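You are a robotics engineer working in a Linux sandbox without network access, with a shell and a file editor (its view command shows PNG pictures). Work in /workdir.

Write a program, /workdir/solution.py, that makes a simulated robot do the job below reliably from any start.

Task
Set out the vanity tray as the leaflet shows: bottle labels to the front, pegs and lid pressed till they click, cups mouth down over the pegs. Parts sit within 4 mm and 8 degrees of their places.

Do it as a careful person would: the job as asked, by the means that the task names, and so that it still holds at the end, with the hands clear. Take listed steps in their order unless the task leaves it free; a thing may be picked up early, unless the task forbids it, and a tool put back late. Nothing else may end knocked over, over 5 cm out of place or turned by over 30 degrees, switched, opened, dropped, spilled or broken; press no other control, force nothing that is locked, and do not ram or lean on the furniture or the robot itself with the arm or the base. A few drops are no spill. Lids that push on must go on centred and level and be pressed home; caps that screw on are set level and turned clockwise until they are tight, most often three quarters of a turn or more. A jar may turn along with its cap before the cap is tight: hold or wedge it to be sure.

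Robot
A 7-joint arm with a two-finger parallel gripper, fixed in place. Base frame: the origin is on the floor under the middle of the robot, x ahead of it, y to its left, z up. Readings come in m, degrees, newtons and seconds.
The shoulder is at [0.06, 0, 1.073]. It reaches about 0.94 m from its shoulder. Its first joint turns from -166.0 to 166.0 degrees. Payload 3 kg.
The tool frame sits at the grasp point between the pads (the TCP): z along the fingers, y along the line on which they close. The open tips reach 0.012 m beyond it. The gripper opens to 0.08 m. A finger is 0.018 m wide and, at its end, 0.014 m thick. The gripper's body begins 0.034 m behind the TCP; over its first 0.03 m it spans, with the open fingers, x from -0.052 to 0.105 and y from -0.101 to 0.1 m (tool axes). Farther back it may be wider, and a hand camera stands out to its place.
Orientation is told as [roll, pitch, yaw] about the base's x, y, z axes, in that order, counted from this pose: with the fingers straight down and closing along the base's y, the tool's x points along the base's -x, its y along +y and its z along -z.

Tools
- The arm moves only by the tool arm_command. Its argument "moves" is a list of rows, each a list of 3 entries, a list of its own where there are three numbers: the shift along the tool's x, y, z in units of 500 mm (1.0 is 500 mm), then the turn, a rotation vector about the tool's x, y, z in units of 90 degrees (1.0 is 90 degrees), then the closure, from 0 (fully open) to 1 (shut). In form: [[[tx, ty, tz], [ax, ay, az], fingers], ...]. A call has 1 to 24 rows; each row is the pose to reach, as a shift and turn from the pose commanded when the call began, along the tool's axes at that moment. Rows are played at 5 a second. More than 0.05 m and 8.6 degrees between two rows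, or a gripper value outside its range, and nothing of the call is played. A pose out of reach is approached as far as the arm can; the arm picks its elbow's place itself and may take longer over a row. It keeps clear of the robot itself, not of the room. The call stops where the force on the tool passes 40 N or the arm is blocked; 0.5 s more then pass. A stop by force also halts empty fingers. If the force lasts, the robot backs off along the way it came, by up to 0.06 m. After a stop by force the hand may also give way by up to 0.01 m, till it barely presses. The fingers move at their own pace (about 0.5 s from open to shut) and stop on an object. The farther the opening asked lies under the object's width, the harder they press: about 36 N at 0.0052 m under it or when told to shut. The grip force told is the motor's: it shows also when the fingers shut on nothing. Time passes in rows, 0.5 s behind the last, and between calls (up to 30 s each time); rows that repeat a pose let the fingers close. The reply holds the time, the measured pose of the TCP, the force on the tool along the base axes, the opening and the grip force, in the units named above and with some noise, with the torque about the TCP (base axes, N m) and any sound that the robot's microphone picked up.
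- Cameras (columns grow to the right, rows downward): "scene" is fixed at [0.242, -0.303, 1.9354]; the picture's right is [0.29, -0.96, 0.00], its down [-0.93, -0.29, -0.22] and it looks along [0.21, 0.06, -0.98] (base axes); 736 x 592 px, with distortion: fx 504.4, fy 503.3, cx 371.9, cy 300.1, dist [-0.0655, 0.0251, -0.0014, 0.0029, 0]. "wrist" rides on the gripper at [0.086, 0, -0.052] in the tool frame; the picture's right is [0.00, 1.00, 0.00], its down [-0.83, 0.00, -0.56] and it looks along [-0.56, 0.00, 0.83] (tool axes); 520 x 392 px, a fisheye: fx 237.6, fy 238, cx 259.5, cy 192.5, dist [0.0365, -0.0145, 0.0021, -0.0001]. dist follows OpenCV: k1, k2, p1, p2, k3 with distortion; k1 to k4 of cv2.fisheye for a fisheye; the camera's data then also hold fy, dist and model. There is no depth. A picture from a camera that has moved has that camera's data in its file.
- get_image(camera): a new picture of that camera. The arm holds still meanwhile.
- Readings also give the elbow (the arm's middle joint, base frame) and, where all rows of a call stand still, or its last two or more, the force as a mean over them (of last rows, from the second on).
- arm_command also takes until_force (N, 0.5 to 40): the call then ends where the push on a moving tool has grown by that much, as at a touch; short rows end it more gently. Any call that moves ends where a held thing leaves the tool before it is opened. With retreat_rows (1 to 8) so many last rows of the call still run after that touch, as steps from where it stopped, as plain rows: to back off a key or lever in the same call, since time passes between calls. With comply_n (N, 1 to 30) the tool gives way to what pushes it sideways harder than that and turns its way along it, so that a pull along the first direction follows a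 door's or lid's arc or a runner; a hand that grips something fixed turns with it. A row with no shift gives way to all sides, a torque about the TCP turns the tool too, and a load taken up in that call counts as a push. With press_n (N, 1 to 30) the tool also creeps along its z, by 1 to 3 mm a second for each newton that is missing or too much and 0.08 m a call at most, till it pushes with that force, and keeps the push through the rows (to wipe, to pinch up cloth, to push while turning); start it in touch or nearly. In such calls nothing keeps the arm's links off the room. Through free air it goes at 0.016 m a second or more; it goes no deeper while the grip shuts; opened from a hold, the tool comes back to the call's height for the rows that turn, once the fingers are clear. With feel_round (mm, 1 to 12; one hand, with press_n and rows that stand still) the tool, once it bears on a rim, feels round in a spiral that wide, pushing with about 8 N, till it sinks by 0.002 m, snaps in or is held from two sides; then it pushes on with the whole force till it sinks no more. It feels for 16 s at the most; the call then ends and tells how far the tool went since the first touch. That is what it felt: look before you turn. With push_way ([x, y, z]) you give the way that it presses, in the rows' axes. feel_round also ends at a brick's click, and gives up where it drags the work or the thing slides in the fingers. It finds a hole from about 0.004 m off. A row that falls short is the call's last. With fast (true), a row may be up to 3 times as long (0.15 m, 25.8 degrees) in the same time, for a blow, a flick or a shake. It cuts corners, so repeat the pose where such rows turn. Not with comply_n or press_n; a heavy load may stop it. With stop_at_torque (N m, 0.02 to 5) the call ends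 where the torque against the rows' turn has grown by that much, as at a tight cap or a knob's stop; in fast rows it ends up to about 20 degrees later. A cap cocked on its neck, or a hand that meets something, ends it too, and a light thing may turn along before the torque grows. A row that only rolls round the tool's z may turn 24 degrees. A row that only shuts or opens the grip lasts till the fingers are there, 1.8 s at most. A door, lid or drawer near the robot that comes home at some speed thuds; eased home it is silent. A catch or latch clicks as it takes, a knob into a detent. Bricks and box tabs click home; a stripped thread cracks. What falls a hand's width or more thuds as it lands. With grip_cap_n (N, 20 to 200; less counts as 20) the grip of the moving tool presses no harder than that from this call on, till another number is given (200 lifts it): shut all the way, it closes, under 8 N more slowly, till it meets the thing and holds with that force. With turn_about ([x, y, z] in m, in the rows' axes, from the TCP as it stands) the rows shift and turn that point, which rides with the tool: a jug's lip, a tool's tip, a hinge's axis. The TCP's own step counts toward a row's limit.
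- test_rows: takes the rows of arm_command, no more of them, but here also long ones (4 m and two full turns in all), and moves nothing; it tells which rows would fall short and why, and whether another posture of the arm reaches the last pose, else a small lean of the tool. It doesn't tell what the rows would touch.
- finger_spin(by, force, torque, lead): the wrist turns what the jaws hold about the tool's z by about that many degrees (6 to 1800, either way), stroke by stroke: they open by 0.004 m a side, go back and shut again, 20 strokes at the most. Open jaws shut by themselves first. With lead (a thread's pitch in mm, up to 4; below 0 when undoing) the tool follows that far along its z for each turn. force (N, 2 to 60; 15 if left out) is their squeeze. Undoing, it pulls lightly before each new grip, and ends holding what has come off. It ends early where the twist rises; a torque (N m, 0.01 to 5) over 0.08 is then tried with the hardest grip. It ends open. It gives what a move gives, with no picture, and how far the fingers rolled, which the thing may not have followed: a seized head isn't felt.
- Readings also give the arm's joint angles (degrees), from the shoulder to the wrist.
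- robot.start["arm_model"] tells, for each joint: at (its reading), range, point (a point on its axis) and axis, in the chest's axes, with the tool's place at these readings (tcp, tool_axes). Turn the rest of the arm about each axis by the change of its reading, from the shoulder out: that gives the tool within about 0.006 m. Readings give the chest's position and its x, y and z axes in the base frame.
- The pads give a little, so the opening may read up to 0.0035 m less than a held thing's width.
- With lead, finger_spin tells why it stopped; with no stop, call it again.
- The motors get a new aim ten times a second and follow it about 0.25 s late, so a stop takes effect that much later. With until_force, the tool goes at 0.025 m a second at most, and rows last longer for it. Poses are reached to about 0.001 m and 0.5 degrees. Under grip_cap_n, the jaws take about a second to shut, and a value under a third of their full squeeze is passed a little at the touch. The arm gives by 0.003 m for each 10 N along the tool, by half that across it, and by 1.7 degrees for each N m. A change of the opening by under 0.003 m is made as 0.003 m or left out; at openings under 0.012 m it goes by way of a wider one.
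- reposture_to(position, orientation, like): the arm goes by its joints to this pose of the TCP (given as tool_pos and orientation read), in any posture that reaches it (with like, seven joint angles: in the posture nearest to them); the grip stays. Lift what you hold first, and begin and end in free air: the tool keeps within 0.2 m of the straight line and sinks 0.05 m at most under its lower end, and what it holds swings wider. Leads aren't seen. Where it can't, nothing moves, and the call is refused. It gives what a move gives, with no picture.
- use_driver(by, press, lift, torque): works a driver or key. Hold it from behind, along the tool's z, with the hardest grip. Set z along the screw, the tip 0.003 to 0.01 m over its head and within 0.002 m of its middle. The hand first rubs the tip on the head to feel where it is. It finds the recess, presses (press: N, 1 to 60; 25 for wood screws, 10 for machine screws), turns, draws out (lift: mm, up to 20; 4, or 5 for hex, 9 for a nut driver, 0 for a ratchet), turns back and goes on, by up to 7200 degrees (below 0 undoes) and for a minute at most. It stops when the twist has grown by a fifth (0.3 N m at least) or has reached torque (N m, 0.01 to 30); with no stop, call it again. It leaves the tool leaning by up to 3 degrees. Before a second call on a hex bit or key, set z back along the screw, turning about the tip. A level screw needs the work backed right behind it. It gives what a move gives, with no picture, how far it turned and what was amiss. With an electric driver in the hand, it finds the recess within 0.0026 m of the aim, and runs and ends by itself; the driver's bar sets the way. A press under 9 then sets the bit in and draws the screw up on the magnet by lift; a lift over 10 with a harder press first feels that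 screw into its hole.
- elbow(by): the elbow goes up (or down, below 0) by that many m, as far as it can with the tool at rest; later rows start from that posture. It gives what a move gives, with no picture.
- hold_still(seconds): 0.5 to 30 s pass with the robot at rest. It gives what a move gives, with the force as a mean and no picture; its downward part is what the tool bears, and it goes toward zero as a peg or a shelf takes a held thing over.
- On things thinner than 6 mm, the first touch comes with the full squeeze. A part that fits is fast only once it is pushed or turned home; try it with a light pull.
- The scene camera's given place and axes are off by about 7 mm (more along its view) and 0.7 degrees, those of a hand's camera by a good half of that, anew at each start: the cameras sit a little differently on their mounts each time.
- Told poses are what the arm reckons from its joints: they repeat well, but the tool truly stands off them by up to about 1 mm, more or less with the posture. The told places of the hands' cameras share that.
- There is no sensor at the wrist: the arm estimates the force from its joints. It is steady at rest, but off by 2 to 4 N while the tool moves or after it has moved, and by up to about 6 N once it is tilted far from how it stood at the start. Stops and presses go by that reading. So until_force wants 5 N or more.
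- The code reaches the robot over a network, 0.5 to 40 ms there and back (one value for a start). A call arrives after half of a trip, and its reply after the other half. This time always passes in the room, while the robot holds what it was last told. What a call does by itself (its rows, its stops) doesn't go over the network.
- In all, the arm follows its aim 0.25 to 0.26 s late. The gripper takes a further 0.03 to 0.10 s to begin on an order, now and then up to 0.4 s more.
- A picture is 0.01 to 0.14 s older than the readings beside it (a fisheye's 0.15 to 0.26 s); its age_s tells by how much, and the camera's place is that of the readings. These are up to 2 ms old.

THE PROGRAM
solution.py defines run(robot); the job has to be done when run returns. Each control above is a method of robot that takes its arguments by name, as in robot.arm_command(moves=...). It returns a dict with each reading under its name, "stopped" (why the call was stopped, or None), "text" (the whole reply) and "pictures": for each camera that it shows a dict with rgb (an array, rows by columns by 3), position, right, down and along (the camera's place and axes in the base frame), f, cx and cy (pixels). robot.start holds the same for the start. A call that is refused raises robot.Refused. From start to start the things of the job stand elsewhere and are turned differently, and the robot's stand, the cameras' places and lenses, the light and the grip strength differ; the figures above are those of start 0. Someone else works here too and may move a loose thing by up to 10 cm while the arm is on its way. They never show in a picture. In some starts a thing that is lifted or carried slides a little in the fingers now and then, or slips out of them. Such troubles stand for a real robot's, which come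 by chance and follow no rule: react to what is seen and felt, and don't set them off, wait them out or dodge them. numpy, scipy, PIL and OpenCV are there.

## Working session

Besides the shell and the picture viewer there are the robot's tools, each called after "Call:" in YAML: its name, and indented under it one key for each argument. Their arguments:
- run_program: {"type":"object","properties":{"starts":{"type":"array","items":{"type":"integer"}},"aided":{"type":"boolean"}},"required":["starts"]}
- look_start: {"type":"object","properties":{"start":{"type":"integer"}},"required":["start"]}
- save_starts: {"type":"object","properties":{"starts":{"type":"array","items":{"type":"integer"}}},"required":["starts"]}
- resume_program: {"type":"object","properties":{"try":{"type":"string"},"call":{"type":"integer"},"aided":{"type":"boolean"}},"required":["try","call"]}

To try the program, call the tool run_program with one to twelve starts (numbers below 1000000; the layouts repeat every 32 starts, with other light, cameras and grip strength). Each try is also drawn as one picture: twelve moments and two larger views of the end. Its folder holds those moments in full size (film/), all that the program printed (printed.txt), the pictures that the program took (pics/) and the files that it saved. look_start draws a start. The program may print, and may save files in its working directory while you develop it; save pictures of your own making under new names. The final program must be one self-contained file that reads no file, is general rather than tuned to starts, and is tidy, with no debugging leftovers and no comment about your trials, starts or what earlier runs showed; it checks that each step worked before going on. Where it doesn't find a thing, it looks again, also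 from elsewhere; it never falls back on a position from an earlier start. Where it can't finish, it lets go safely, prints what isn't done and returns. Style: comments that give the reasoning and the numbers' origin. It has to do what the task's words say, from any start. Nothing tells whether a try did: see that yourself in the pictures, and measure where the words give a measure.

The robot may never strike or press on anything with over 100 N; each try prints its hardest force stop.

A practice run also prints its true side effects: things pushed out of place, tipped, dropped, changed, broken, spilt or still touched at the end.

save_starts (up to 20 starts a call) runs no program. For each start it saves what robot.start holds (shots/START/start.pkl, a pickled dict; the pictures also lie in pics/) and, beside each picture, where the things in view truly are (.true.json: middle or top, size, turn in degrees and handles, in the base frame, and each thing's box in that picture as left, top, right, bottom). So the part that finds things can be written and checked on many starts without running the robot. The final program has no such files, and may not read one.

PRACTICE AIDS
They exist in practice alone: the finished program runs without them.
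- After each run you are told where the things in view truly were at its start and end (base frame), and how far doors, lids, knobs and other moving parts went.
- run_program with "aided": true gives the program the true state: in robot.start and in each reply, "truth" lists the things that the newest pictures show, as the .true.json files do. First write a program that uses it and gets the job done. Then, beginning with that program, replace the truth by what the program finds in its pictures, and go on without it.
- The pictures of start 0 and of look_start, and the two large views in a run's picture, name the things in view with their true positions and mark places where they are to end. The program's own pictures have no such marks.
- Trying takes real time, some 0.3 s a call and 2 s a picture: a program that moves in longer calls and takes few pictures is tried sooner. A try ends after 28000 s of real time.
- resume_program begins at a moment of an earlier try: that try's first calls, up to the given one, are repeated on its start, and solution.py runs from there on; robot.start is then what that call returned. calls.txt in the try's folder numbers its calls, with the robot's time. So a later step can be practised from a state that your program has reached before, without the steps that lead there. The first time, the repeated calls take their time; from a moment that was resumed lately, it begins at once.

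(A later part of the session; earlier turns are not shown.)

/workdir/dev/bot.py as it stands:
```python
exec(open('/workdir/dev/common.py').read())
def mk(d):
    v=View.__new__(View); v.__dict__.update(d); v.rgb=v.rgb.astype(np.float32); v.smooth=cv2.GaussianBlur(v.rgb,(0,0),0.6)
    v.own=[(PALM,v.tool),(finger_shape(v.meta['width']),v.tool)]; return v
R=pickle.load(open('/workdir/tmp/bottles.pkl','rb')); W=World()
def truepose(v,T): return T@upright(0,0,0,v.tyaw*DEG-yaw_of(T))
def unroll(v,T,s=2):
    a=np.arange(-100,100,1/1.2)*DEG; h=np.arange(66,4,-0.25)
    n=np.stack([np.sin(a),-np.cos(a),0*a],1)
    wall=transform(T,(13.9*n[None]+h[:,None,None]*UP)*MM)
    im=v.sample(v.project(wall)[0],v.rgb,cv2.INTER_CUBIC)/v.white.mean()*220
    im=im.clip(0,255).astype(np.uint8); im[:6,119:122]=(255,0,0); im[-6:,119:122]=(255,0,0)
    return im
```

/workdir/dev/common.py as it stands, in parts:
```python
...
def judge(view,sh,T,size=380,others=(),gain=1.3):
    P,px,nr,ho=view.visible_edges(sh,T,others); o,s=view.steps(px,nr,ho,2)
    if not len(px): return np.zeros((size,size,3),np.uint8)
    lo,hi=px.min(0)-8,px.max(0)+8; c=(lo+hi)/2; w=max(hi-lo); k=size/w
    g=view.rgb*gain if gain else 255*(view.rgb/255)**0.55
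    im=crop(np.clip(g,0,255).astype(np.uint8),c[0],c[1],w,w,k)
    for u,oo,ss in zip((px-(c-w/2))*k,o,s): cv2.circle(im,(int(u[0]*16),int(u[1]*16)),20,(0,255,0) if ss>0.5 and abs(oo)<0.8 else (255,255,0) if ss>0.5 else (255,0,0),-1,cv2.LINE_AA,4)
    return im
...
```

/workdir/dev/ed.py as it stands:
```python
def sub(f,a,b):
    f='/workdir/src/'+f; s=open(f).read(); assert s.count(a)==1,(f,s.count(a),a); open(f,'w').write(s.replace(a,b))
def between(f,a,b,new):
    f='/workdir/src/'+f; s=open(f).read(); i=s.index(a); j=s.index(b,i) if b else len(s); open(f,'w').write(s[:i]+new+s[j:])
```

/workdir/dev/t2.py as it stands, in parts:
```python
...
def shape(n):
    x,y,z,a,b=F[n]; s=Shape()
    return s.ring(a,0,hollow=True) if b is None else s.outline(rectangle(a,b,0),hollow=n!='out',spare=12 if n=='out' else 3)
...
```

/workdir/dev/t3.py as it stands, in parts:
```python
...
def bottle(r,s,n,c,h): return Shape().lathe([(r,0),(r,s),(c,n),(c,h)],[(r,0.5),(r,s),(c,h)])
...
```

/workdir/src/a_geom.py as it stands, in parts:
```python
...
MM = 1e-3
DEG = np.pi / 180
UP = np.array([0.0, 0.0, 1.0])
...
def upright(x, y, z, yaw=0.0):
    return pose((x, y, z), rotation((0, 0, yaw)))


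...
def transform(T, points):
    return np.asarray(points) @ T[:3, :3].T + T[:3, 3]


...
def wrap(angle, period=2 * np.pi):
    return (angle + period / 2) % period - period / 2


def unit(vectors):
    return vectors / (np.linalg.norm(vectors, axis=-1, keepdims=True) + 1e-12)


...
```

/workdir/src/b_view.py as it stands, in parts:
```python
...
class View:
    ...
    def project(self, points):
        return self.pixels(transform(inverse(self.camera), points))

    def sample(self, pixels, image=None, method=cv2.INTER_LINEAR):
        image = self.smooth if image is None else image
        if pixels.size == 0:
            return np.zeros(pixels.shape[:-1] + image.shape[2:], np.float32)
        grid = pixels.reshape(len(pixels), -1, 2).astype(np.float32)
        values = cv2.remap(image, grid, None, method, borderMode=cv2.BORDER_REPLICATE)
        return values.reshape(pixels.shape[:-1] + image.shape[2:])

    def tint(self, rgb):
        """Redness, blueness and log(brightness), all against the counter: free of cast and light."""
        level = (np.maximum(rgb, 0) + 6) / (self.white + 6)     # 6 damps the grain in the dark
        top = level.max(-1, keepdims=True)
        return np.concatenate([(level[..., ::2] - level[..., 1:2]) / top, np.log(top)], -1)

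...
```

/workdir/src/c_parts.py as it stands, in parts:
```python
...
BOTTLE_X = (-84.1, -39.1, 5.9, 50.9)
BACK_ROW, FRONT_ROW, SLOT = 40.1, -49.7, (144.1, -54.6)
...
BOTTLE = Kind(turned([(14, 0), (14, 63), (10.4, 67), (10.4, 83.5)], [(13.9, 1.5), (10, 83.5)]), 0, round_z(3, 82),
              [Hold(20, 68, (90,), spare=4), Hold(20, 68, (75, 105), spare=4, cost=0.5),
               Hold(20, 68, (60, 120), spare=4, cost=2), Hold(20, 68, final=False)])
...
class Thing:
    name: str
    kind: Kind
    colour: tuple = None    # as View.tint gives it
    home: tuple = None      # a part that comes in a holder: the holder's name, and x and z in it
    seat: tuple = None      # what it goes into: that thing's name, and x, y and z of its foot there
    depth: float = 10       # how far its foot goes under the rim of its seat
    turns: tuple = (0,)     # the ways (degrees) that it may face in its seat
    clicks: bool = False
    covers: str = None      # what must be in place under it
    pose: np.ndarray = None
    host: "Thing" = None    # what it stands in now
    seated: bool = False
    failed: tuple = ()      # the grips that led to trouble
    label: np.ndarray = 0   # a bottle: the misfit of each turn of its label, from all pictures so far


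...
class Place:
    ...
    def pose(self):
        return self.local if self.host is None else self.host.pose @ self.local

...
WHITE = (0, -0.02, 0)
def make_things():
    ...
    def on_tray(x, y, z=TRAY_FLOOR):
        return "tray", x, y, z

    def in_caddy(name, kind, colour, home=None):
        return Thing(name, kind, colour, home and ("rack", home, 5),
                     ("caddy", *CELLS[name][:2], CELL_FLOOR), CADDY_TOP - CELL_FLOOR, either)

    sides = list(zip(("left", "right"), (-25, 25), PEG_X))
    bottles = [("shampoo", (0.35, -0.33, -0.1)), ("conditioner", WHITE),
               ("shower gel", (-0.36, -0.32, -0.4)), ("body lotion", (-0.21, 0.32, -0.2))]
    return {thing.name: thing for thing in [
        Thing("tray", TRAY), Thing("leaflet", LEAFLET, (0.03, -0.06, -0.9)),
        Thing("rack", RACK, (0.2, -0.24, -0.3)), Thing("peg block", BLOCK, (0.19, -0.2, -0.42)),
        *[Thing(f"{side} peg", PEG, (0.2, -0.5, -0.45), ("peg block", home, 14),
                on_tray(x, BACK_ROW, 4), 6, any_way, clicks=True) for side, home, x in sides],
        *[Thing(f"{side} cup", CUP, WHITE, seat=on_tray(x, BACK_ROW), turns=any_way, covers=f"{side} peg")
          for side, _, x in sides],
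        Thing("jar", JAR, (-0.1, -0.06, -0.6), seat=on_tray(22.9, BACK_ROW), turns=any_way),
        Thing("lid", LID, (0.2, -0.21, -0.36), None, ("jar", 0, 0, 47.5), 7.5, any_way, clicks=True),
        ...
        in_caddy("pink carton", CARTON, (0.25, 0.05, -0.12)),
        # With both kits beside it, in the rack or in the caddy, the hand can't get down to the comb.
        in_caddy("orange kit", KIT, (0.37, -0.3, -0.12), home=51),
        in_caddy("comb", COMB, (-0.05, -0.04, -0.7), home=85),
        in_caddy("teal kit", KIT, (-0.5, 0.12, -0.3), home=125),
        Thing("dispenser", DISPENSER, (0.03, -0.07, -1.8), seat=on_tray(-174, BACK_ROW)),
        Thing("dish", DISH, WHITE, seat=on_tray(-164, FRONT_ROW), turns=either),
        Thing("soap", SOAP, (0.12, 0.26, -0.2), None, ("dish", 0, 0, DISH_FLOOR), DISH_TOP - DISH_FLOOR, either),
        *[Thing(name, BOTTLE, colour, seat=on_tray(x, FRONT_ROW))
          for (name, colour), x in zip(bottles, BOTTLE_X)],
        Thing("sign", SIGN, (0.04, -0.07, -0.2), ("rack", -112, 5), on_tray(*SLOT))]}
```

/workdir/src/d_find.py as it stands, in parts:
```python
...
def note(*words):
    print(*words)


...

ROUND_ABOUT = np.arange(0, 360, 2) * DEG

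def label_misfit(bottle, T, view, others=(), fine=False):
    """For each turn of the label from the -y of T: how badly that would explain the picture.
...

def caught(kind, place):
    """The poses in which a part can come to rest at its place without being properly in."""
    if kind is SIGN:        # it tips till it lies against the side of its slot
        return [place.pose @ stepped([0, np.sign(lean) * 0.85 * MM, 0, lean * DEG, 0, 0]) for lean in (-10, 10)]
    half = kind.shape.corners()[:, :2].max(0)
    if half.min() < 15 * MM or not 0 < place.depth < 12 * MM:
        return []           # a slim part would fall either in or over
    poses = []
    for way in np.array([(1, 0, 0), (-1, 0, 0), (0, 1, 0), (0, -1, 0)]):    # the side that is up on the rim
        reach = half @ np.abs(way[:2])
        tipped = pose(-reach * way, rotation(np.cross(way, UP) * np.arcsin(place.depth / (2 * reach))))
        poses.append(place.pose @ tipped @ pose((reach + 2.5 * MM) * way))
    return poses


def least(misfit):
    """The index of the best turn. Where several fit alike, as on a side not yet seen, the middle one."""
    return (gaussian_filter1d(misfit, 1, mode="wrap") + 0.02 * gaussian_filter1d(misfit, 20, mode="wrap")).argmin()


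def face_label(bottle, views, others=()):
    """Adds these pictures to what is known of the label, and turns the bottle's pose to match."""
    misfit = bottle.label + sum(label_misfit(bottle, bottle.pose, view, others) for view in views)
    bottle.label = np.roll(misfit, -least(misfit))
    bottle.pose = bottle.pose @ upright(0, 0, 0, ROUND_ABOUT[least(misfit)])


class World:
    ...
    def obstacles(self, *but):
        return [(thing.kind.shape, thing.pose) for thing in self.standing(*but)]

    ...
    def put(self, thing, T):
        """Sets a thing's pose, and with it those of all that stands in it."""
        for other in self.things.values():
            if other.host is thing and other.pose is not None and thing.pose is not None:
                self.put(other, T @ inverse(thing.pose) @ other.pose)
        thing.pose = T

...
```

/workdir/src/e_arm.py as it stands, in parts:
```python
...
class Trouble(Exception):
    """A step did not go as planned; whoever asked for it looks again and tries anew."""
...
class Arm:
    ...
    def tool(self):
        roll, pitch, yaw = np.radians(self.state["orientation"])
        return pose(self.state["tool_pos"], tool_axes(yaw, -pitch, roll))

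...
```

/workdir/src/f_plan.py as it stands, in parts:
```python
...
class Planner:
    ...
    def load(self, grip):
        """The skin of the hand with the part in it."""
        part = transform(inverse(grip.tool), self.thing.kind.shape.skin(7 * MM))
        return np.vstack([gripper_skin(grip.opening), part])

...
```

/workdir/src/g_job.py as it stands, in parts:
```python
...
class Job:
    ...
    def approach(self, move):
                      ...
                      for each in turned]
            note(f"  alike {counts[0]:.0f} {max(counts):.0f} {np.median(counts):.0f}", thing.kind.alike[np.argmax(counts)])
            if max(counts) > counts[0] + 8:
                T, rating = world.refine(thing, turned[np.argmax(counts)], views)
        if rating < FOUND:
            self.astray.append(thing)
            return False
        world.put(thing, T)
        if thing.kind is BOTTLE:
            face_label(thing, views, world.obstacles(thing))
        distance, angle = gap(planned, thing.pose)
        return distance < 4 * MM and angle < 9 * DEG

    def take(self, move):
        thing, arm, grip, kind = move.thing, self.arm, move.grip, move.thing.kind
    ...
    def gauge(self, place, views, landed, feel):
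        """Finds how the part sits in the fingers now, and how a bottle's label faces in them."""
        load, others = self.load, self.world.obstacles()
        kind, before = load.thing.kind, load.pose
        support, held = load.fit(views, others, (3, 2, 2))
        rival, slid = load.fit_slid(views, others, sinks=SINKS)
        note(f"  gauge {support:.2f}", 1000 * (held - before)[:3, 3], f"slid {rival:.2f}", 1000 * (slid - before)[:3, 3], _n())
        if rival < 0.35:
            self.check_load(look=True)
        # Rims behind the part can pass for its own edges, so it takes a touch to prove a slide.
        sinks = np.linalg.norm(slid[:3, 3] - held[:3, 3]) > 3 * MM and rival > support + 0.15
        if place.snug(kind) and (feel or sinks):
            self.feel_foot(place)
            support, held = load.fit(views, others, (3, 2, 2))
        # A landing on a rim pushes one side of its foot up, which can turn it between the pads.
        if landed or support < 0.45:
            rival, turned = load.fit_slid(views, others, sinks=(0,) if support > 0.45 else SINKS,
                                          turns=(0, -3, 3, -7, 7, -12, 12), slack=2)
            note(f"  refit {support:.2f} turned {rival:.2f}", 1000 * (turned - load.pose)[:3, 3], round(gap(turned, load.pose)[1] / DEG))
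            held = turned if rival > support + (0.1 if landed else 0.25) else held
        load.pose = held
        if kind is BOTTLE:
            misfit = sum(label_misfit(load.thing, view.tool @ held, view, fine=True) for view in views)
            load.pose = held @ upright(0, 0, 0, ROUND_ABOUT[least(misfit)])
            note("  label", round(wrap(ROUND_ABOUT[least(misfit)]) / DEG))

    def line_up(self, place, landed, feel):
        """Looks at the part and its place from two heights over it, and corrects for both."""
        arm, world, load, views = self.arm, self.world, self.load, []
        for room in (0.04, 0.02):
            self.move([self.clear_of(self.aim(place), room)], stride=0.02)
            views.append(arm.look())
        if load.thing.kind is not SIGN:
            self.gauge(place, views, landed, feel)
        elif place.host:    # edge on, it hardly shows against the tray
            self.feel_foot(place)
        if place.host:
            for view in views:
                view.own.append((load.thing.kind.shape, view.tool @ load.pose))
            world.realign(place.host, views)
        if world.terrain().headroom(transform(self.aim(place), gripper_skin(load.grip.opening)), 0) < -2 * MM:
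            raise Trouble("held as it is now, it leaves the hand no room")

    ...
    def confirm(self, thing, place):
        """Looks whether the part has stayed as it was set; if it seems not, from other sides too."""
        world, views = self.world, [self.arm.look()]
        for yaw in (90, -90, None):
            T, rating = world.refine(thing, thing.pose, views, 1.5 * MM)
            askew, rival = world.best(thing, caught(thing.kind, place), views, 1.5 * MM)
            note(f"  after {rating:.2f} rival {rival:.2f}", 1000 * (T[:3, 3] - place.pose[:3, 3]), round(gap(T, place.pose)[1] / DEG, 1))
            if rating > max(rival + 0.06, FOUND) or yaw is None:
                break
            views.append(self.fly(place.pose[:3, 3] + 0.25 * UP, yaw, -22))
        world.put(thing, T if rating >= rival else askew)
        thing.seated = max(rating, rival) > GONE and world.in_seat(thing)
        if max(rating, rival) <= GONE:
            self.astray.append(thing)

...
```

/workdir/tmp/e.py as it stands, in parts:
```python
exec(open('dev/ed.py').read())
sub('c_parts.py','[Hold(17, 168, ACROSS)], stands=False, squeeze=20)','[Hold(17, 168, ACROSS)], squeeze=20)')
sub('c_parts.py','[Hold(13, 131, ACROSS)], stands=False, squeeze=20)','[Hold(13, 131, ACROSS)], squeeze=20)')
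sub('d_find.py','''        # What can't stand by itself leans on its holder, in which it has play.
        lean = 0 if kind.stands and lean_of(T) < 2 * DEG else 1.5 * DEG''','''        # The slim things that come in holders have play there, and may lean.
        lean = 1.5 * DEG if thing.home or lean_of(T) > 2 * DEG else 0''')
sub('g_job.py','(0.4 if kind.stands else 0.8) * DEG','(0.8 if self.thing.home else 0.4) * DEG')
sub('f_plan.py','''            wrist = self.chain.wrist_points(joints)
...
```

View /workdir/tmp/a.png

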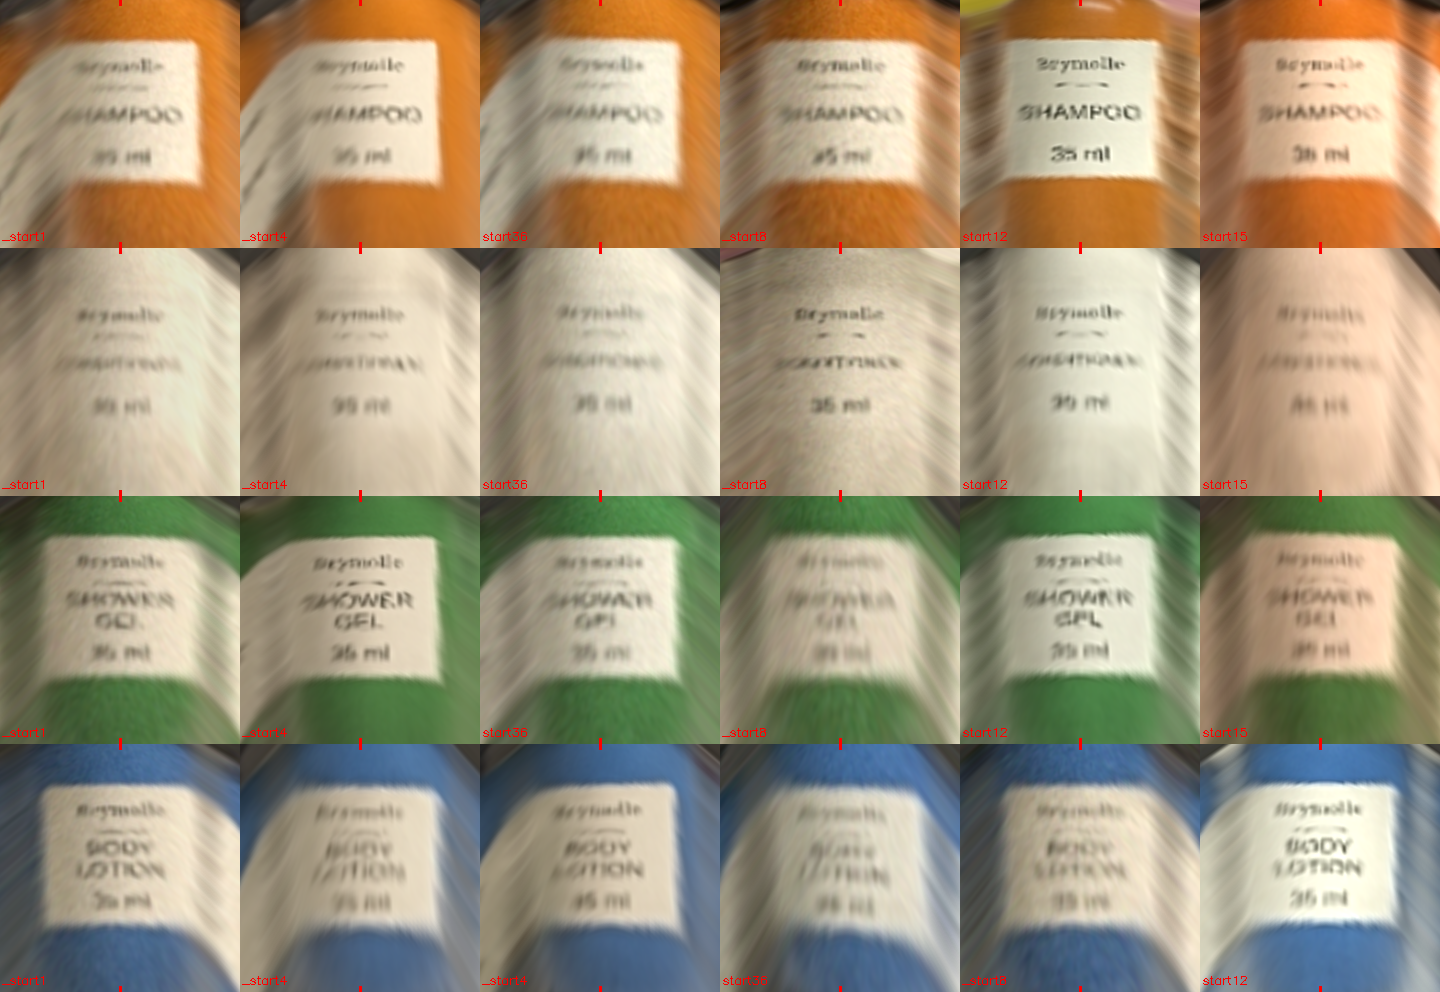

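```bash
cd /workdir && cat > dev/t32.py <<'EOF'
exec(open('/workdir/dev/bot.py').read())
LINES={'shampoo':[(37.7,52)],'conditioner':[(37.5,52)],'shower gel':[(40,45),(34.5,21)],'body lotion':[(39.7,28),(34.5,37)]}
COMMON=[(49.7,37),(27,25)]
H=np.arange(21.0,57.0,0.5)
def inkmap(v,T,others=()):
    normals=np.stack([np.sin(ROUND_ABOUT),-np.cos(ROUND_ABOUT),0*ROUND_ABOUT],1)
    wall=transform(T,(13.9*normals[:,None]+H[:,None]*UP)*MM)
    sight=v.eye-wall[:,len(H)//2]; facing=(unit(sight)*(normals@T[:3,:3].T)).sum(1)
    clear=v.clear(wall[:,4::8].reshape(-1,3),others).reshape(len(wall),-1).all(1)
    tints=v.tint(v.sample(v.project(wall)[0]))
    ink=cv2.morphologyEx(cv2.GaussianBlur(tints[...,2],(0,0),1.5),cv2.MORPH_BLACKHAT,np.ones((1,19)))
    return ink,facing,clear,np.linalg.norm(sight,axis=1),tints
def template(n):
    t=np.zeros((180,len(H)))
    for h,w in COMMON+LINES[n]:
        t+=np.clip((w-np.abs(wrap(ROUND_ABOUT))/DEG)/6+0.5,0,1)[:,None]*np.exp(-0.5*((H-h)/1.5)**2)
    return t
def ncc(v,T,n,fmin=0.35,cap=1):
    ink,facing,clear,dist,tints=inkmap(v,T); t=template(n)
    w=clear*np.clip(facing-fmin,0,0.2)
    rows=(H>23)&(H<53.5)
    ink=ink[:,rows]; t=t[:,rows]
    if w.sum()==0: return np.zeros(180)
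    ink=np.minimum(ink,cap*np.percentile(ink[w>0],88))
    w=np.broadcast_to(w[:,None],ink.shape)/w.sum()/rows.sum()
    ink=ink-(w*ink).sum(); sd=np.sqrt((w*ink**2).sum())
    out=[]
    for k in range(180):
        s=np.roll(t,k,0); s=s-(w*s).sum(); out.append((w*s*ink).sum()/sd/np.sqrt((w*s*s).sum()+1e-3))
    return np.array(out)
def peak(c):
    k=c.argmax(); a,b,d=c[k-1],c[k],c[(k+1)%180]
    return wrap((k+0.5*(a-d)/(a-2*b+d-1e-9))*2,360),b
if __name__=='__main__':
  E=[]
  for r in R:
    th=W.things[r['name']]; row=[]; cs=[]
    g=[mk(x) for x in r['gauge']]; held=g[1].meta['held']
    for v in [mk(r['closed'])]+g:
        T=truepose(v,v.tool@held); cs.append(ncc(v,T,r['name']))
    old=wrap(ROUND_ABOUT[least(sum(label_misfit(th,truepose(v,v.tool@held),v,fine=True) for v in g))])/DEG
    a=mk(r['after']); T=truepose(a,a.meta['poses'][r['name']]); ca=ncc(a,T,r['name'])
    E.append([old,peak(sum(cs[1:])/2)[0],peak(sum(cs)/3)[0],peak(ca)[0]])
    print(r['run'],'%-12s'%r['name'],'old %4.0f'%old,' '.join('%5.1f(%.2f)'%peak(c) for c in cs+[sum(cs)/3,ca]))
  E=np.array(E); print(np.median(E,0),np.median(abs(E),0),np.sort(abs(E),0)[-4:])
EOF
python3 dev/t32.py
```

```text
/021_start1 shampoo      old    2   0.4(0.89)   0.4(0.90)   0.6(0.90)   0.4(0.90) -46.2(0.08)
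/021_start1 conditioner  old    0   0.5(0.83)   0.0(0.89)   0.1(0.87)   0.2(0.86)  -3.2(0.89)
/021_start1 shower gel   old    0  -1.9(0.87)  -0.9(0.88)  -0.5(0.88)  -1.1(0.88)  54.2(0.03)
/021_start1 body lotion  old    0  -0.2(0.87)  -1.0(0.84)  -0.5(0.85)  -0.6(0.85)   2.1(0.63)
021_start32 shampoo      old    2   0.3(0.91)   0.3(0.91)   0.4(0.91)   0.3(0.91)  -1.4(0.65)
021_start32 conditioner  old    0  -0.2(0.89)   0.2(0.89)   0.3(0.89)   0.1(0.89)   4.1(0.87)
021_start32 shower gel   old    0  -1.3(0.89)  -0.5(0.88)  -0.4(0.88)  -0.8(0.89)  -0.9(0.71)
021_start32 body lotion  old   -2  -1.5(0.87)  -1.5(0.85)  -1.7(0.85)  -1.6(0.86)   1.2(0.71)
/021_start4 shampoo      old    2   0.1(0.92)   0.3(0.92)   0.5(0.92)   0.3(0.92)  -3.9(0.76)
/021_start4 conditioner  old    2   0.0(0.85)   0.0(0.91)  -0.0(0.92)   0.0(0.89)   0.3(0.85)
/021_start4 shower gel   old    0  -0.6(0.89)   0.0(0.89)  -0.4(0.89)  -0.3(0.89)  -1.1(0.81)
/021_start4 body lotion  old   22  -0.3(0.74)  -0.3(0.77)  -0.1(0.77)  -0.2(0.76)   0.0(0.00)
/021_start4 body lotion  old    2   0.3(0.87)   1.2(0.86)   0.4(0.86)   0.6(0.86)  60.6(0.12)
/021_start5 shampoo      old    0  -2.2(0.94)  -2.2(0.94)  -1.7(0.94)  -2.1(0.94)   1.2(0.88)
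/021_start5 conditioner  old    2   2.5(0.85)   1.9(0.83)   1.7(0.83)   2.1(0.84)   1.8(0.92)
/021_start5 shower gel   old    0  -0.4(0.86)  -0.3(0.86)  -0.5(0.86)  -0.4(0.86)   2.4(0.65)
/021_start5 body lotion  old    0  -1.8(0.83)  -2.2(0.82)  -2.6(0.82)  -2.2(0.83)  -0.8(0.87)
022_start33 shampoo      old    2   0.9(0.93)   1.3(0.93)   0.9(0.93)   1.0(0.93)  -4.3(0.84)
022_start33 conditioner  old    0   0.2(0.89)   0.1(0.91)   0.5(0.91)   0.2(0.90)  -1.4(0.90)
022_start33 shower gel   old    0  -0.8(0.88)  -0.6(0.85)  -0.1(0.86)  -0.5(0.86)   1.4(0.84)
022_start33 body lotion  old    0  -0.2(0.88)  -0.5(0.86)  -0.7(0.86)  -0.5(0.87)  -2.2(0.83)
022_start36 shampoo      old    4   0.5(0.91)   0.8(0.92)   0.4(0.93)   0.6(0.92)   0.7(0.78)
022_start36 conditioner  old    2   2.4(0.89)   1.0(0.92)   1.4(0.91)   1.6(0.91)  -6.2(0.79)
022_start36 shower gel   old    2  -0.8(0.87)  -0.2(0.86)  -0.5(0.86)  -0.5(0.86)  -2.6(0.80)
022_start36 body lotion  old    8  -1.7(0.50)  -0.9(0.56)  -0.3(0.54)  -0.9(0.53)   0.0(0.00)
/022_start6 shampoo      old   -2   0.2(0.93)   0.0(0.93)   0.1(0.93)   0.1(0.93)   1.2(0.89)
/022_start6 conditioner  old    0  -0.9(0.91)   0.1(0.90)   0.0(0.91)  -0.3(0.91)   0.0(0.00)
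/022_start6 shower gel   old    0  -0.9(0.88)  -0.5(0.89)  -0.4(0.89)  -0.6(0.89)  -2.9(0.82)
/022_start6 body lotion  old    2   0.8(0.85)   0.9(0.85)   1.0(0.84)   0.9(0.85)   0.7(0.81)
/022_start8 shampoo      old    0   0.1(0.93)  -0.2(0.93)  -0.1(0.93)  -0.1(0.93)  -0.7(0.82)
/022_start8 conditioner  old    0  -0.6(0.87)  -1.4(0.93)  -0.8(0.92)  -0.9(0.91)  -2.1(0.92)
/022_start8 shower gel   old   -6  -9.7(0.74)  -7.5(0.79)  -6.4(0.79)  -7.9(0.77)   0.0(0.00)
/022_start8 body lotion  old    0  -0.6(0.81)  -1.2(0.80)  -1.1(0.80)  -1.0(0.80)   1.9(0.55)
024_start12 body lotion  old    0  -0.3(0.83)  -0.9(0.78)  -0.7(0.79)  -0.6(0.80) -68.2(0.00)
024_start12 shampoo      old    0   0.1(0.91)   0.1(0.89)   0.4(0.89)   0.2(0.90)   0.8(0.77)
024_start12 conditioner  old    0   1.1(0.89)  -0.2(0.90)  -0.3(0.90)   0.2(0.89)   1.0(0.89)
024_start12 shower gel   old    0  -0.2(0.85)  -0.8(0.83)  -0.7(0.83)  -0.6(0.84)   0.5(0.82)
024_start12 body lotion  old    0  -0.8(0.77)  -0.9(0.71)  -1.0(0.71)  -0.9(0.73)  -3.0(0.64)
024_start13 shampoo      old    2  -0.4(0.88)  -0.6(0.89)  -0.1(0.90)  -0.3(0.89)  -6.9(0.79)
024_start13 conditioner  old    2   0.3(0.79)   0.9(0.79)   0.3(0.79)   0.5(0.79)   0.0(0.00)
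024_start13 shower gel   old    0  -0.1(0.87)  -0.1(0.84)   0.1(0.83)  -0.0(0.85)  -1.3(0.75)
024_start13 body lotion  old    2  -1.0(0.86)   0.2(0.82)   0.0(0.82)  -0.3(0.83)   0.8(0.52)
024_start14 body lotion  old    0  -0.5(0.81)   0.1(0.78)   0.4(0.78)   0.0(0.79)  -2.3(0.70)
024_start14 shampoo      old    2   0.6(0.90)  -0.0(0.92)  -0.2(0.92)   0.1(0.91)  -4.1(0.84)
024_start14 conditioner  old    0   0.3(0.80)   0.5(0.76)  -0.4(0.78)   0.1(0.78)  -1.5(0.59)
024_start14 shower gel   old    0  -1.4(0.78)  -0.2(0.81)  -0.9(0.80)  -0.8(0.80) -14.8(0.35)
024_start14 body lotion  old    0  -0.6(0.86)  -0.3(0.82)  -0.7(0.82)  -0.6(0.84)   0.3(0.61)
024_start15 shampoo      old    0   0.2(0.90)   0.4(0.89)   0.2(0.90)   0.2(0.90)   2.9(0.50)
024_start15 conditioner  old   -6  -0.4(0.90)  -2.2(0.91)  -1.7(0.92)  -1.4(0.91)   0.0(0.00)
024_start15 shower gel   old    2  -2.1(0.75)  -1.3(0.74)  -0.8(0.73)  -1.4(0.74)  -7.6(0.53)
024_start15 body lotion  old    0   1.2(0.68)   1.2(0.74)   1.0(0.73)   1.1(0.72)   0.0(0.00)
[ 0.     -0.1898 -0.2622  0.    ] [0.     0.4798 0.5128 1.4275] [[ 6.      1.9631  2.0521 46.2183]
 [ 6.      1.988   2.0579 54.2251]
 [ 8.      2.4255  2.2109 60.6267]
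 [22.      6.9368  7.876  68.2129]]
```

```bash
cd /workdir && cat > dev/t33.py <<'EOF'
__name__='x'
exec(open('/workdir/dev/t32.py').read())
data=[]
for r in R:
    g=[mk(x) for x in r['gauge']]; held=g[1].meta['held']
    data.append((r,[inkmap(v,truepose(v,v.tool@held)) for v in [mk(r['closed'])]+g]))
rows=(H>23)&(H<53.5)
def ncc2(m,n,fmin,cap,local,power):
    ink,facing,clear,dist,tints=m; t=template(n)[:,rows]; ink=ink[:,rows]
    w=clear*np.clip(facing-fmin,0,0.2)
    if local:
        top=gaussian_filter1d(cv2.dilate(ink.max(1)[None],np.ones((1,5)))[0],local,mode='wrap')
        ink=ink/(top[:,None]+0.03)
    ink=np.minimum(ink,np.percentile(ink[w>0],cap))**power
    w=np.broadcast_to(w[:,None],ink.shape)/w.sum()/rows.sum()
    ink=ink-(w*ink).sum(); sd=np.sqrt((w*ink**2).sum())
    out=np.zeros(180)
    for k in range(-20,21):
        s=np.roll(t,k,0); s=s-(w*s).sum(); out[k]=((w*s*ink).sum()/sd/np.sqrt((w*s*s).sum()+1e-3))
    return out
for fmin,cap,local,power in [(.35,88,0,1),(.35,80,0,1),(.35,88,0,.5),(.35,100,0,.5),(.35,100,3,1),(.35,88,3,1),(.35,100,6,1),(.25,100,3,1),(.45,100,3,1),(.35,100,1,1)]:
    E=np.array([peak(sum(ncc2(m,r['name'],fmin,cap,local,power) for m in ms[1:])/2) for r,ms in data])
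    print(fmin,cap,local,power,'sd %.2f'%E[:,0].std(),np.sort(abs(E[:,0]))[-4:].round(1),np.sort(E[:,1])[:3].round(2))
r,ms=[d for d in data if d[0]['run'].endswith('_start8') and d[0]['name']=='shower gel'][0]
v=mk(r['gauge'][1]); T=truepose(v,v.tool@v.meta['held'])
a=judge(v,BOTTLE.shape,T,500)
b=cv2.resize(np.roll(ms[2][0],90,0).T[::-1,45:135].clip(0,0.25)*1000,(500,500)).astype(np.uint8)
cv2.imwrite('/workdir/tmp/a.png',np.hstack([a[:,:,::-1],np.dstack([b]*3)]))
EOF
python3 dev/t33.py
```

```text
Traceback (most recent call last):
  File "/workdir/dev/t33.py", line 2, in <module>
    exec(open('/workdir/dev/t32.py').read())
    ~~~~^^^^^^^^^^^^^^^^^^^^^^^^^^^^^^^^^^^^
  File "<string>", line 1, in <module>
  File "<string>", line 1, in <module>
  File "<string>", line 4, in <module>
  File "/workdir/src/c_parts.py", line 163, in <module>
    @dataclass(eq=False)
     ~~~~~~~~~^^^^^^^^^^
AttributeError: 'NoneType' object has no attribute '__dict__'. Did you mean: '__dir__'?
```

View /workdir/tmp/a.png

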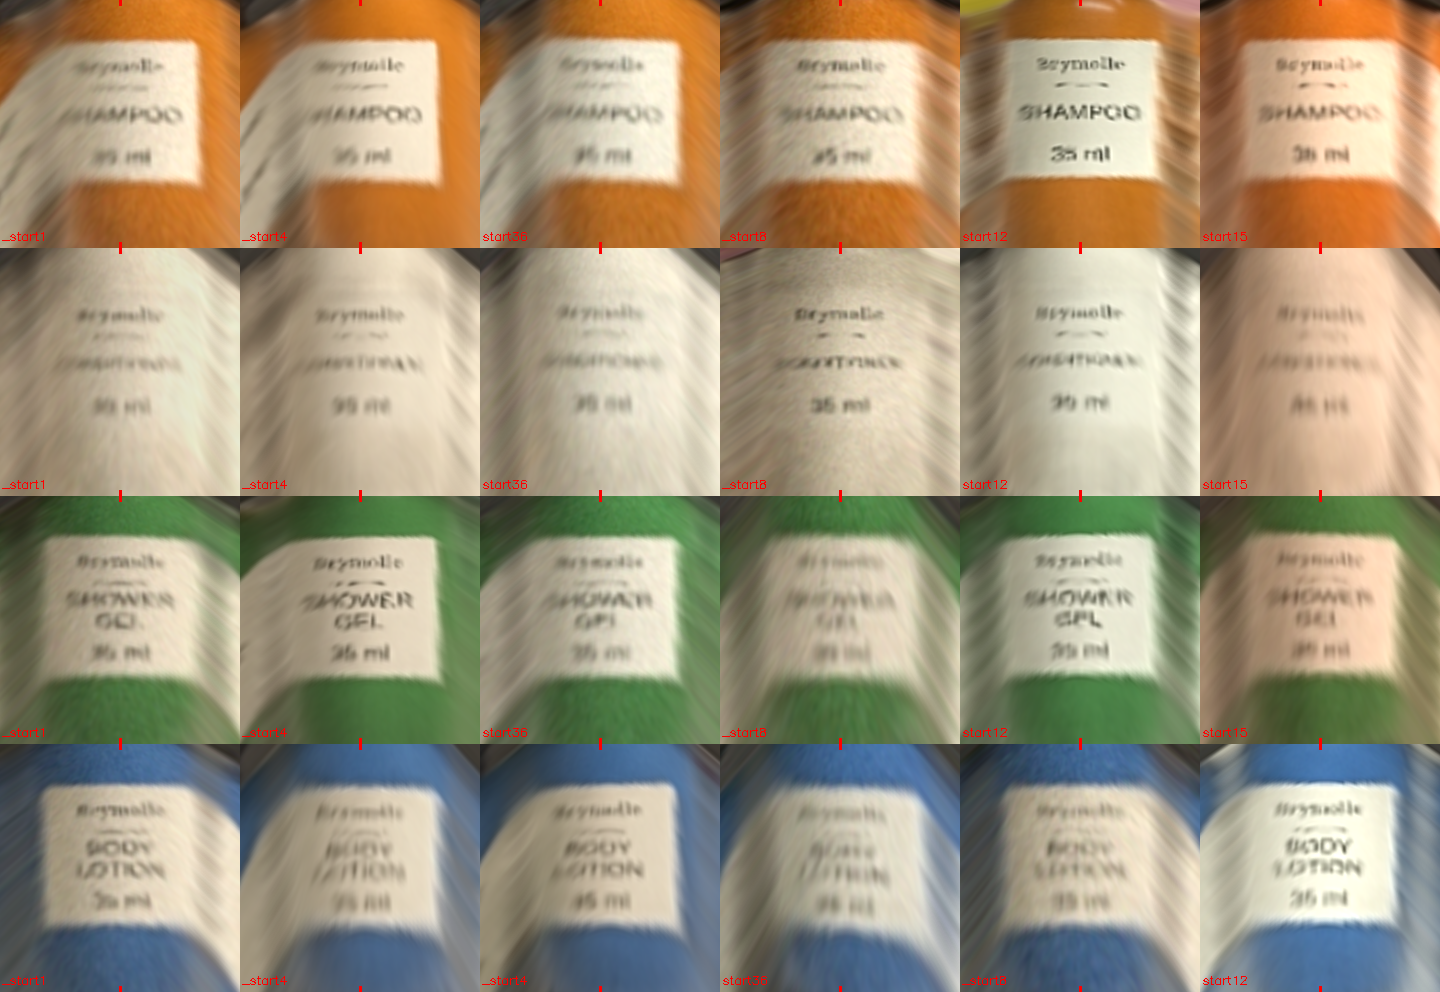

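```bash
cd /workdir && sed -i "s/^if __name__=='__main__':/if sys.argv[0].endswith('t32.py'):/" dev/t32.py && sed -i '1d' dev/t33.py && python3 dev/t33.py
```

```text
0.35 88 0 1 sd 1.24 [2.  2.  2.4 6.9] [0.55 0.71 0.73]
0.35 80 0 1 sd 1.16 [1.9 2.1 2.5 5.4] [0.57 0.72 0.74]
0.35 88 0 0.5 sd 1.16 [2.  2.5 2.5 4.1] [0.6  0.72 0.75]
0.35 100 0 0.5 sd 1.11 [1.9 2.4 2.4 4.4] [0.6  0.72 0.74]
0.35 100 3 1 sd 1.67 [ 1.6  1.8  3.1 10.3] [0.54 0.69 0.72]
0.35 88 3 1 sd 1.62 [1.6 1.8 3.  9.6] [0.56 0.71 0.74]
0.35 100 6 1 sd 1.55 [1.5 1.8 2.9 9.4] [0.53 0.69 0.71]
0.25 100 3 1 sd 0.92 [1.5 1.5 2.  3.1] [0.55 0.71 0.73]Traceback (most recent call last):
  File "/workdir/dev/t33.py", line 21, in <module>
    E=np.array([peak(sum(ncc2(m,r['name'],fmin,cap,local,power) for m in ms[1:])/2) for r,ms in data])
                     ~~~^^^^^^^^^^^^^^^^^^^^^^^^^^^^^^^^^^^^^^^^^^^^^^^^^^^^^^^^
  File "/workdir/dev/t33.py", line 21, in <genexpr>
    E=np.array([peak(sum(ncc2(m,r['name'],fmin,cap,local,power) for m in ms[1:])/2) for r,ms in data])
                         ~~~~^^^^^^^^^^^^^^^^^^^^^^^^^^^^^^^^^^
  File "/workdir/dev/t33.py", line 13, in ncc2
    ink=np.minimum(ink,np.percentile(ink[w>0],cap))**power
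                       ~~~~~~~~~~~~~^^^^^^^^^^^^^^
    return _quantile_unchecked(
        a, q, axis, out, overwrite_input, method, keepdims, weights)
    return _ureduce(a,
                    func=_quantile_ureduce_func,
    ...<5 lines>...
                    overwrite_input=overwrite_input,
                    method=method)
    r = func(a, **kwargs)
    result = _quantile(arr,
                       quantiles=q,
    ...<2 lines>...
                       out=out,
                       weights=wgt)
    slices_having_nans = np.isnan(arr[-1, ...])
                                  ~~~^^^^^^^^^
IndexError: index -1 is out of bounds for axis 0 with size 0
```

```bash
cd /workdir && python3 - <<'EOF'
s=open('dev/t33.py').read()
s=s.replace("w=clear*np.clip(facing-fmin,0,0.2)","w=clear*np.clip(facing/facing.max()-fmin,0,0.25)")
s=s.replace("[(.35,88,0,1),(.35,80,0,1),(.35,88,0,.5),(.35,100,0,.5),(.35,100,3,1),(.35,88,3,1),(.35,100,6,1),(.25,100,3,1),(.45,100,3,1),(.35,100,1,1)]","[(f,100,l,p) for f in (.2,.3,.4,.5) for l,p in ((0,1),(0,.5),(3,1))]")
s=s[:s.index("r,ms=[d")]
s+='''
print([round(ms[1][1].max(),2) for r,ms in data])
for r in R:
    a=mk(r['after']); m=inkmap(a,truepose(a,a.meta['poses'][r['name']])); c=ncc2(m,r['name'],.3,100,0,.5) if (m[2]*(m[1]>0.3*m[1].max())).any() else np.zeros(180)
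    print('%.2f: %.0f(%.2f)'%(m[1].max(),*peak(c)),end='  ')
'''
open('dev/t33.py','w').write(s)
EOF
python3 dev/t33.py
```

```text
0.2 100 0 1 sd 0.88 [2.  2.1 2.3 2.5] [0.63 0.75 0.76]
0.2 100 0 0.5 sd 0.92 [2.1 2.1 2.4 2.5] [0.66 0.76 0.77]
0.2 100 3 1 sd 0.99 [1.8 1.9 2.  3.1] [0.6  0.72 0.72]
0.3 100 0 1 sd 0.86 [2.  2.1 2.3 2.5] [0.62 0.74 0.76]
0.3 100 0 0.5 sd 0.91 [2.  2.1 2.4 2.5] [0.65 0.76 0.77]
0.3 100 3 1 sd 0.98 [1.8 1.9 2.  3.1] [0.6  0.72 0.73]
0.4 100 0 1 sd 0.83 [1.8 2.2 2.3 2.5] [0.6  0.74 0.75]
0.4 100 0 0.5 sd 0.89 [1.9 1.9 2.4 2.5] [0.64 0.76 0.77]
0.4 100 3 1 sd 0.94 [1.7 1.9 1.9 3.1] [0.6  0.72 0.73]
0.5 100 0 1 sd 0.78 [1.7 2.1 2.1 2.4] [0.58 0.72 0.73]
0.5 100 0 0.5 sd 0.88 [1.7 1.7 2.1 2.5] [0.63 0.75 0.76]
0.5 100 3 1 sd 0.88 [1.5 1.7 1.9 2.8] [0.58 0.72 0.73]
[np.float64(0.62), np.float64(0.54), np.float64(0.63), np.float64(0.63), np.float64(0.61), np.float64(0.5), np.float64(0.61), np.float64(0.6), np.float64(0.6), np.float64(0.51), np.float64(0.68), np.float64(0.41), np.float64(0.51), np.float64(0.77), np.float64(0.78), np.float64(0.62), np.float64(0.9), np.float64(0.63), np.float64(0.54), np.float64(0.63), np.float64(0.63), np.float64(0.59), np.float64(0.51), np.float64(0.6), np.float64(0.41), np.float64(0.76), np.float64(0.39), np.float64(0.59), np.float64(0.59), np.float64(0.68), np.float64(0.77), np.float64(0.42), np.float64(0.51), np.float64(0.59), np.float64(0.82), np.float64(0.59), np.float64(0.59), np.float64(0.59), np.float64(0.6), np.float64(0.41), np.float64(0.76), np.float64(0.59), np.float64(0.59), np.float64(0.59), np.float64(0.59), np.float64(0.5), np.float64(0.59), np.float64(0.68), np.float64(0.4), np.float64(0.5), np.float64(0.4)]
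0.48: 1(0.26)  0.44: -2(0.85)  0.47: 39(0.14)  0.51: 2(0.70)  0.46: 1(0.73)  0.41: 1(0.80)  0.49: -0(0.76)  0.49: 1(0.77)  0.45: -1(0.63)  0.41: 1(0.83)  0.52: -0(0.81)  0.34: 11(0.15)  0.39: -2(0.31)  0.62: 1(0.86)  0.63: 2(0.89)  0.51: 4(0.67)  0.71: -1(0.87)  0.50: -2(0.74)  0.44: -2(0.86)  0.51: 1(0.85)  0.50: -2(0.85)  0.49: 2(0.78)  0.42: -2(0.78)  0.49: -1(0.80)  0.32: 26(0.14)  0.62: 0(0.86)  0.32: -1(0.65)  0.49: -3(0.81)  0.48: 0(0.81)  0.56: -1(0.80)  0.63: -2(0.88)  0.35: 0(0.40)  0.41: -0(0.65)  0.47: -1(0.25)  0.67: 1(0.80)  0.48: -0(0.88)  0.48: 0(0.82)  0.49: -3(0.72)  0.48: -5(0.78)  0.33: -1(0.65)  0.62: -2(0.78)  0.47: 1(0.65)  0.48: -2(0.75)  0.48: -2(0.79)  0.48: -2(0.68)  0.40: -1(0.52)  0.49: 0(0.65)  0.55: 2(0.63)  0.32: 0(0.55)  0.40: 4(0.56)  0.33: -3(0.57)  
```

```bash
cd /workdir && python3 - <<'EOF'
exec(open('dev/ed.py').read())
between('d_find.py','ROUND_ABOUT = np.arange','def caught(kind, place):','''ROUND_ABOUT = np.arange(0, 360, 2) * DEG       # a bottle's wall, counted from its -y ...
LABEL_LEVELS = np.arange(21.0, 57.0, 0.5)       # ... and the heights (mm) of its label


def label_band(half_width):
    """For each turn of the label: where round the wall a centred mark of this half width is."""
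    apart = np.abs(wrap(ROUND_ABOUT[:, None] - ROUND_ABOUT)) / DEG
    return np.clip((half_width - apart) / 6 + 0.5, 0, 1)


def unrolled(T, view, others):
    """The wall of a bottle at T, laid flat: its tints, its print, and how squarely each column shows."""
    normals = np.stack([np.sin(ROUND_ABOUT), -np.cos(ROUND_ABOUT), 0 * ROUND_ABOUT], 1)
    wall = transform(T, (13.9 * normals[:, None] + LABEL_LEVELS[:, None] * UP) * MM)
    facing = (unit(view.eye - wall.mean(1)) * (normals @ T[:3, :3].T)).sum(1)
    clear = view.clear(wall[:, 4::8].reshape(-1, 3), others).reshape(len(wall), -1).all(1)
    tints = view.tint(view.sample(view.project(wall)[0]))
    # Print is darker than the blank paper over and under it, whatever the shading.
    ink = cv2.morphologyEx(cv2.GaussianBlur(tints[..., 2], (0, 0), 1.5), cv2.MORPH_BLACKHAT, np.ones((1, 19)))
    return tints, ink, facing * clear


def label_misfit(bottle, view, others):
    """For each turn of the label: how badly that would explain a picture from afar.

    The label is pale paper that reaches 62 degrees to either side; on the white bottle only its
    lines of print show."""
    tints, ink, facing = unrolled(bottle.pose, view, others)
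    # A column counts by the square of the pixels that a degree of it takes up.
    weight = (facing > 0.25) * (0.1 * facing / np.linalg.norm(view.eye - bottle.pose[:3, 3] - 0.04 * UP)) ** 2

    def compare(seen, half_width):
        return (label_band(half_width) - seen.clip(0, 1)) ** 2 @ weight

    if bottle.colour != WHITE:
        own = np.array(bottle.colour[:2])
        return 3 * compare(1.6 - 2 * np.median(tints[..., :2], 1) @ own / (own @ own), 62)
    lines = [(grey_closing(ink[:, np.abs(LABEL_LEVELS - level) < 2.6].max(1), 5, mode="wrap"), half_width)
             for level, half_width in bottle.lines]
    return sum(compare((line - 0.02) / 0.06, half_width - 2) for line, half_width in lines)


def label_turn(bottle, sightings, others):
    """The label's turn from close by, in (view, bottle's pose) pairs; None if its print does not show."""
    expected = sum(label_band(half_width)[..., None] * np.exp(-0.5 * ((LABEL_LEVELS - level) / 1.5) ** 2)
                   for level, half_width in bottle.lines)[..., 5:-7].reshape(len(ROUND_ABOUT), -1)
    match = 0
    for view, T in sightings:
        _, ink, facing = unrolled(T, view, others)
        ink = ink[:, 5:-7]      # without the paper's edges
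        weight = np.repeat(np.clip(facing / max(facing.max(), 0.3) - 0.4, 0, 0.25), ink.shape[1]) + 1e-9
        weight /= weight.sum()
        seen, wanted = ink.ravel() - ink.ravel() @ weight, expected - (expected @ weight)[:, None]
        match += wanted @ (weight * seen) / np.sqrt((wanted ** 2 @ weight + 1e-3) * (seen ** 2 @ weight + 1e-6))
    # A label that faces the camera correlates by 0.6 to 0.9, a bare wall by under 0.3.
    return wrap(ROUND_ABOUT[match.argmax()]) if match.max() > 0.5 * len(sightings) else None


''')
sub('d_find.py','label_misfit(bottle, bottle.pose, view, others)','label_misfit(bottle, view, others)')
sub('c_parts.py','''    covers: str = None      # what must be in place under it
''','''    covers: str = None      # what must be in place under it
    lines: list = ()        # a bottle: the height (mm) and half width (degrees) of each line of print
''')
between('c_parts.py','    bottles = [("shampoo"','    return {thing.name','''    bottles = [("shampoo", (0.35, -0.33, -0.1), [(37.7, 52)]), ("conditioner", WHITE, [(37.5, 50)]),
               ("shower gel", (-0.36, -0.32, -0.4), [(40, 45), (34.5, 21)]),
               ("body lotion", (-0.21, 0.32, -0.2), [(39.7, 28), (34.5, 37)])]
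''')
sub('c_parts.py','''seat=on_tray(x, FRONT_ROW))
          for (name, colour), x in zip(bottles, BOTTLE_X)],''','''seat=on_tray(x, FRONT_ROW), lines=[(49.7, 37), *title, (27, 25)])
          for (name, colour, title), x in zip(bottles, BOTTLE_X)],''')
between('g_job.py','''        if kind is BOTTLE:
            misfit = sum(label_misfit''','    def line_up(','''        if kind is BOTTLE:
            turn = label_turn(load.thing, [(view, view.tool @ held) for view in views], others)
            note("  label", turn and round(turn / DEG))
            if turn is None and place.host:
                load.thing.label = 0
                raise Trouble("its label is not where it seemed to be")
            load.pose = held @ upright(0, 0, 0, turn or 0)

''')
sub('g_job.py','''        world.put(thing, T if rating >= rival else askew)
''','''        if thing.kind is BOTTLE:
            turn = label_turn(thing, [(views[0], T)], world.obstacles(thing))
            note("  label after", turn and round(turn / DEG))
            T = T @ upright(0, 0, 0, turn or 0)
        world.put(thing, T if rating >= rival else askew)
''')
EOF
cat > dev/t34.py <<'EOF'
exec(open('/workdir/dev/bot.py').read())
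E=[]
for r in R:
    th=W.things[r['name']]; g=[mk(x) for x in r['gauge']]; held=g[1].meta['held']; a=mk(r['after'])
    oth=lambda v:[(W.things[k].kind.shape,p) for k,p in v.meta['poses'].items() if k!=th.name and p is not None]
    f=lambda t:np.nan if t is None else round(t/DEG)
    E.append([f(label_turn(th,[(v,truepose(v,v.tool@held)) for v in g],oth(g[0]))),f(label_turn(th,[(a,truepose(a,a.meta['poses'][th.name]))],oth(a)))])
print(np.array(E).T)
EOF
python3 dev/t34.py
python3 - <<'EOF'
import pickle,numpy as np
np.set_printoptions(precision=3,suppress=True,linewidth=170)
for d in ('024_start12','024_start15'):
    L=pickle.load(open(f'/workdir/runs/{d}/log.pkl','rb'))
    for i,(n,kw,o) in enumerate(L['calls']):
        if 'left the tool' in (o.get('stopped') or ''):
            p=L['calls'][i-1][2]
            print(d,i,'rows',len(kw['moves']),'t',p['clock'],o['clock'],p['tool_pos'],o['tool_pos'],o['stopped'],o.get('heard'),o['width'])
            nxt=[m for m in L['pics'] if m['call']>i][1]; prev=[m for m in L['pics'] if m['call']<=i][-1]
            from_=prev['holding']
            for t in nxt['truth']:
                if any(w in t['name'] for w in (from_,)): print('   ',t)
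EOF
```

```text
[[ 0.  0.  0.  0.  0.  0.  0. -2.  0.  0.  0.  0.  0. -2.  2.  0. -2.  0.  0.  0.  0.  0.  2.  0.  2.  0.  0.  0.  0.  0. -2.  0.  0. -2.  0.  0. -2. -2.  0.  0.  0.
   0.  0.  0.  0.  0.  0.  0. -2.  0. -2.]
 [nan -2. nan  2.  0.  0.  0.  0. -2.  0.  0. nan nan  2.  2.  4.  0. -4. -2.  0. -2.  2. -2. -2. nan  2. -2. -2.  0. -2. -2. nan  0. nan  0.  0.  0. -4. -6. -2. -2.
   2. -2. -4. -2. nan  0.  2.  2.  4. nan]]
024_start12 81 rows 2 t 154.7 155.7 [0.9343, 0.1282, 0.8047] [0.9343, 0.1282, 0.8047] stopped in row 2: the held thing left the tool; the commanded pose is now the measured one None 0.0546Traceback (most recent call last):
  File "<stdin>", line 12, in <module>
  File "<stdin>", line 12, in <genexpr>
TypeError: 'in <string>' requires string as left operand, not NoneType
```

```bash
cd /workdir && python3 - <<'EOF'
exec(open('dev/ed.py').read())
sub('g_job.py','''            T = T @ upright(0, 0, 0, turn or 0)
''','''            if turn and abs(turn) > 9 * DEG:    # from up here it is read to within 6 degrees
                T = T @ upright(0, 0, 0, turn)
''')
import pickle,numpy as np
np.set_printoptions(precision=3,suppress=True,linewidth=170)
for d in ('024_start12','024_start15'):
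    L=pickle.load(open(f'/workdir/runs/{d}/log.pkl','rb'))
    for i,(n,kw,o) in enumerate(L['calls']):
        if 'left the tool' in (o.get('stopped') or ''):
            p=L['calls'][i-1][2]
            prev=[m for m in L['pics'] if m['call']<=i][-1]
            print(d,i,prev['holding'],'rows',len(kw['moves']),'t',p['clock'],o['clock'],p['tool_pos'],o['tool_pos'],o['stopped'][:40],o.get('heard'),o['width'])
            if prev['holding'] in('soap','shampoo'):
                nxt=[m for m in L['pics'] if m['call']>i][1]
                for t in nxt['truth']:
                    if prev['holding'] in t['name']: print('   ',t)
print({t['name'] for m in L['pics'] for t in m['truth']})
EOF
```

```text
024_start12 81 None rows 2 t 154.7 155.7 [0.9343, 0.1282, 0.8047] [0.9343, 0.1282, 0.8047] stopped in row 2: the held thing left th None 0.0546
024_start12 104 None rows 2 t 188.6 189.6 [0.8437, 0.0523, 0.8042] [0.8438, 0.0523, 0.8043] stopped in row 2: the held thing left th None 0.0537Traceback (most recent call last):
  File "<stdin>", line 14, in <module>
KeyError: 'clock'
```

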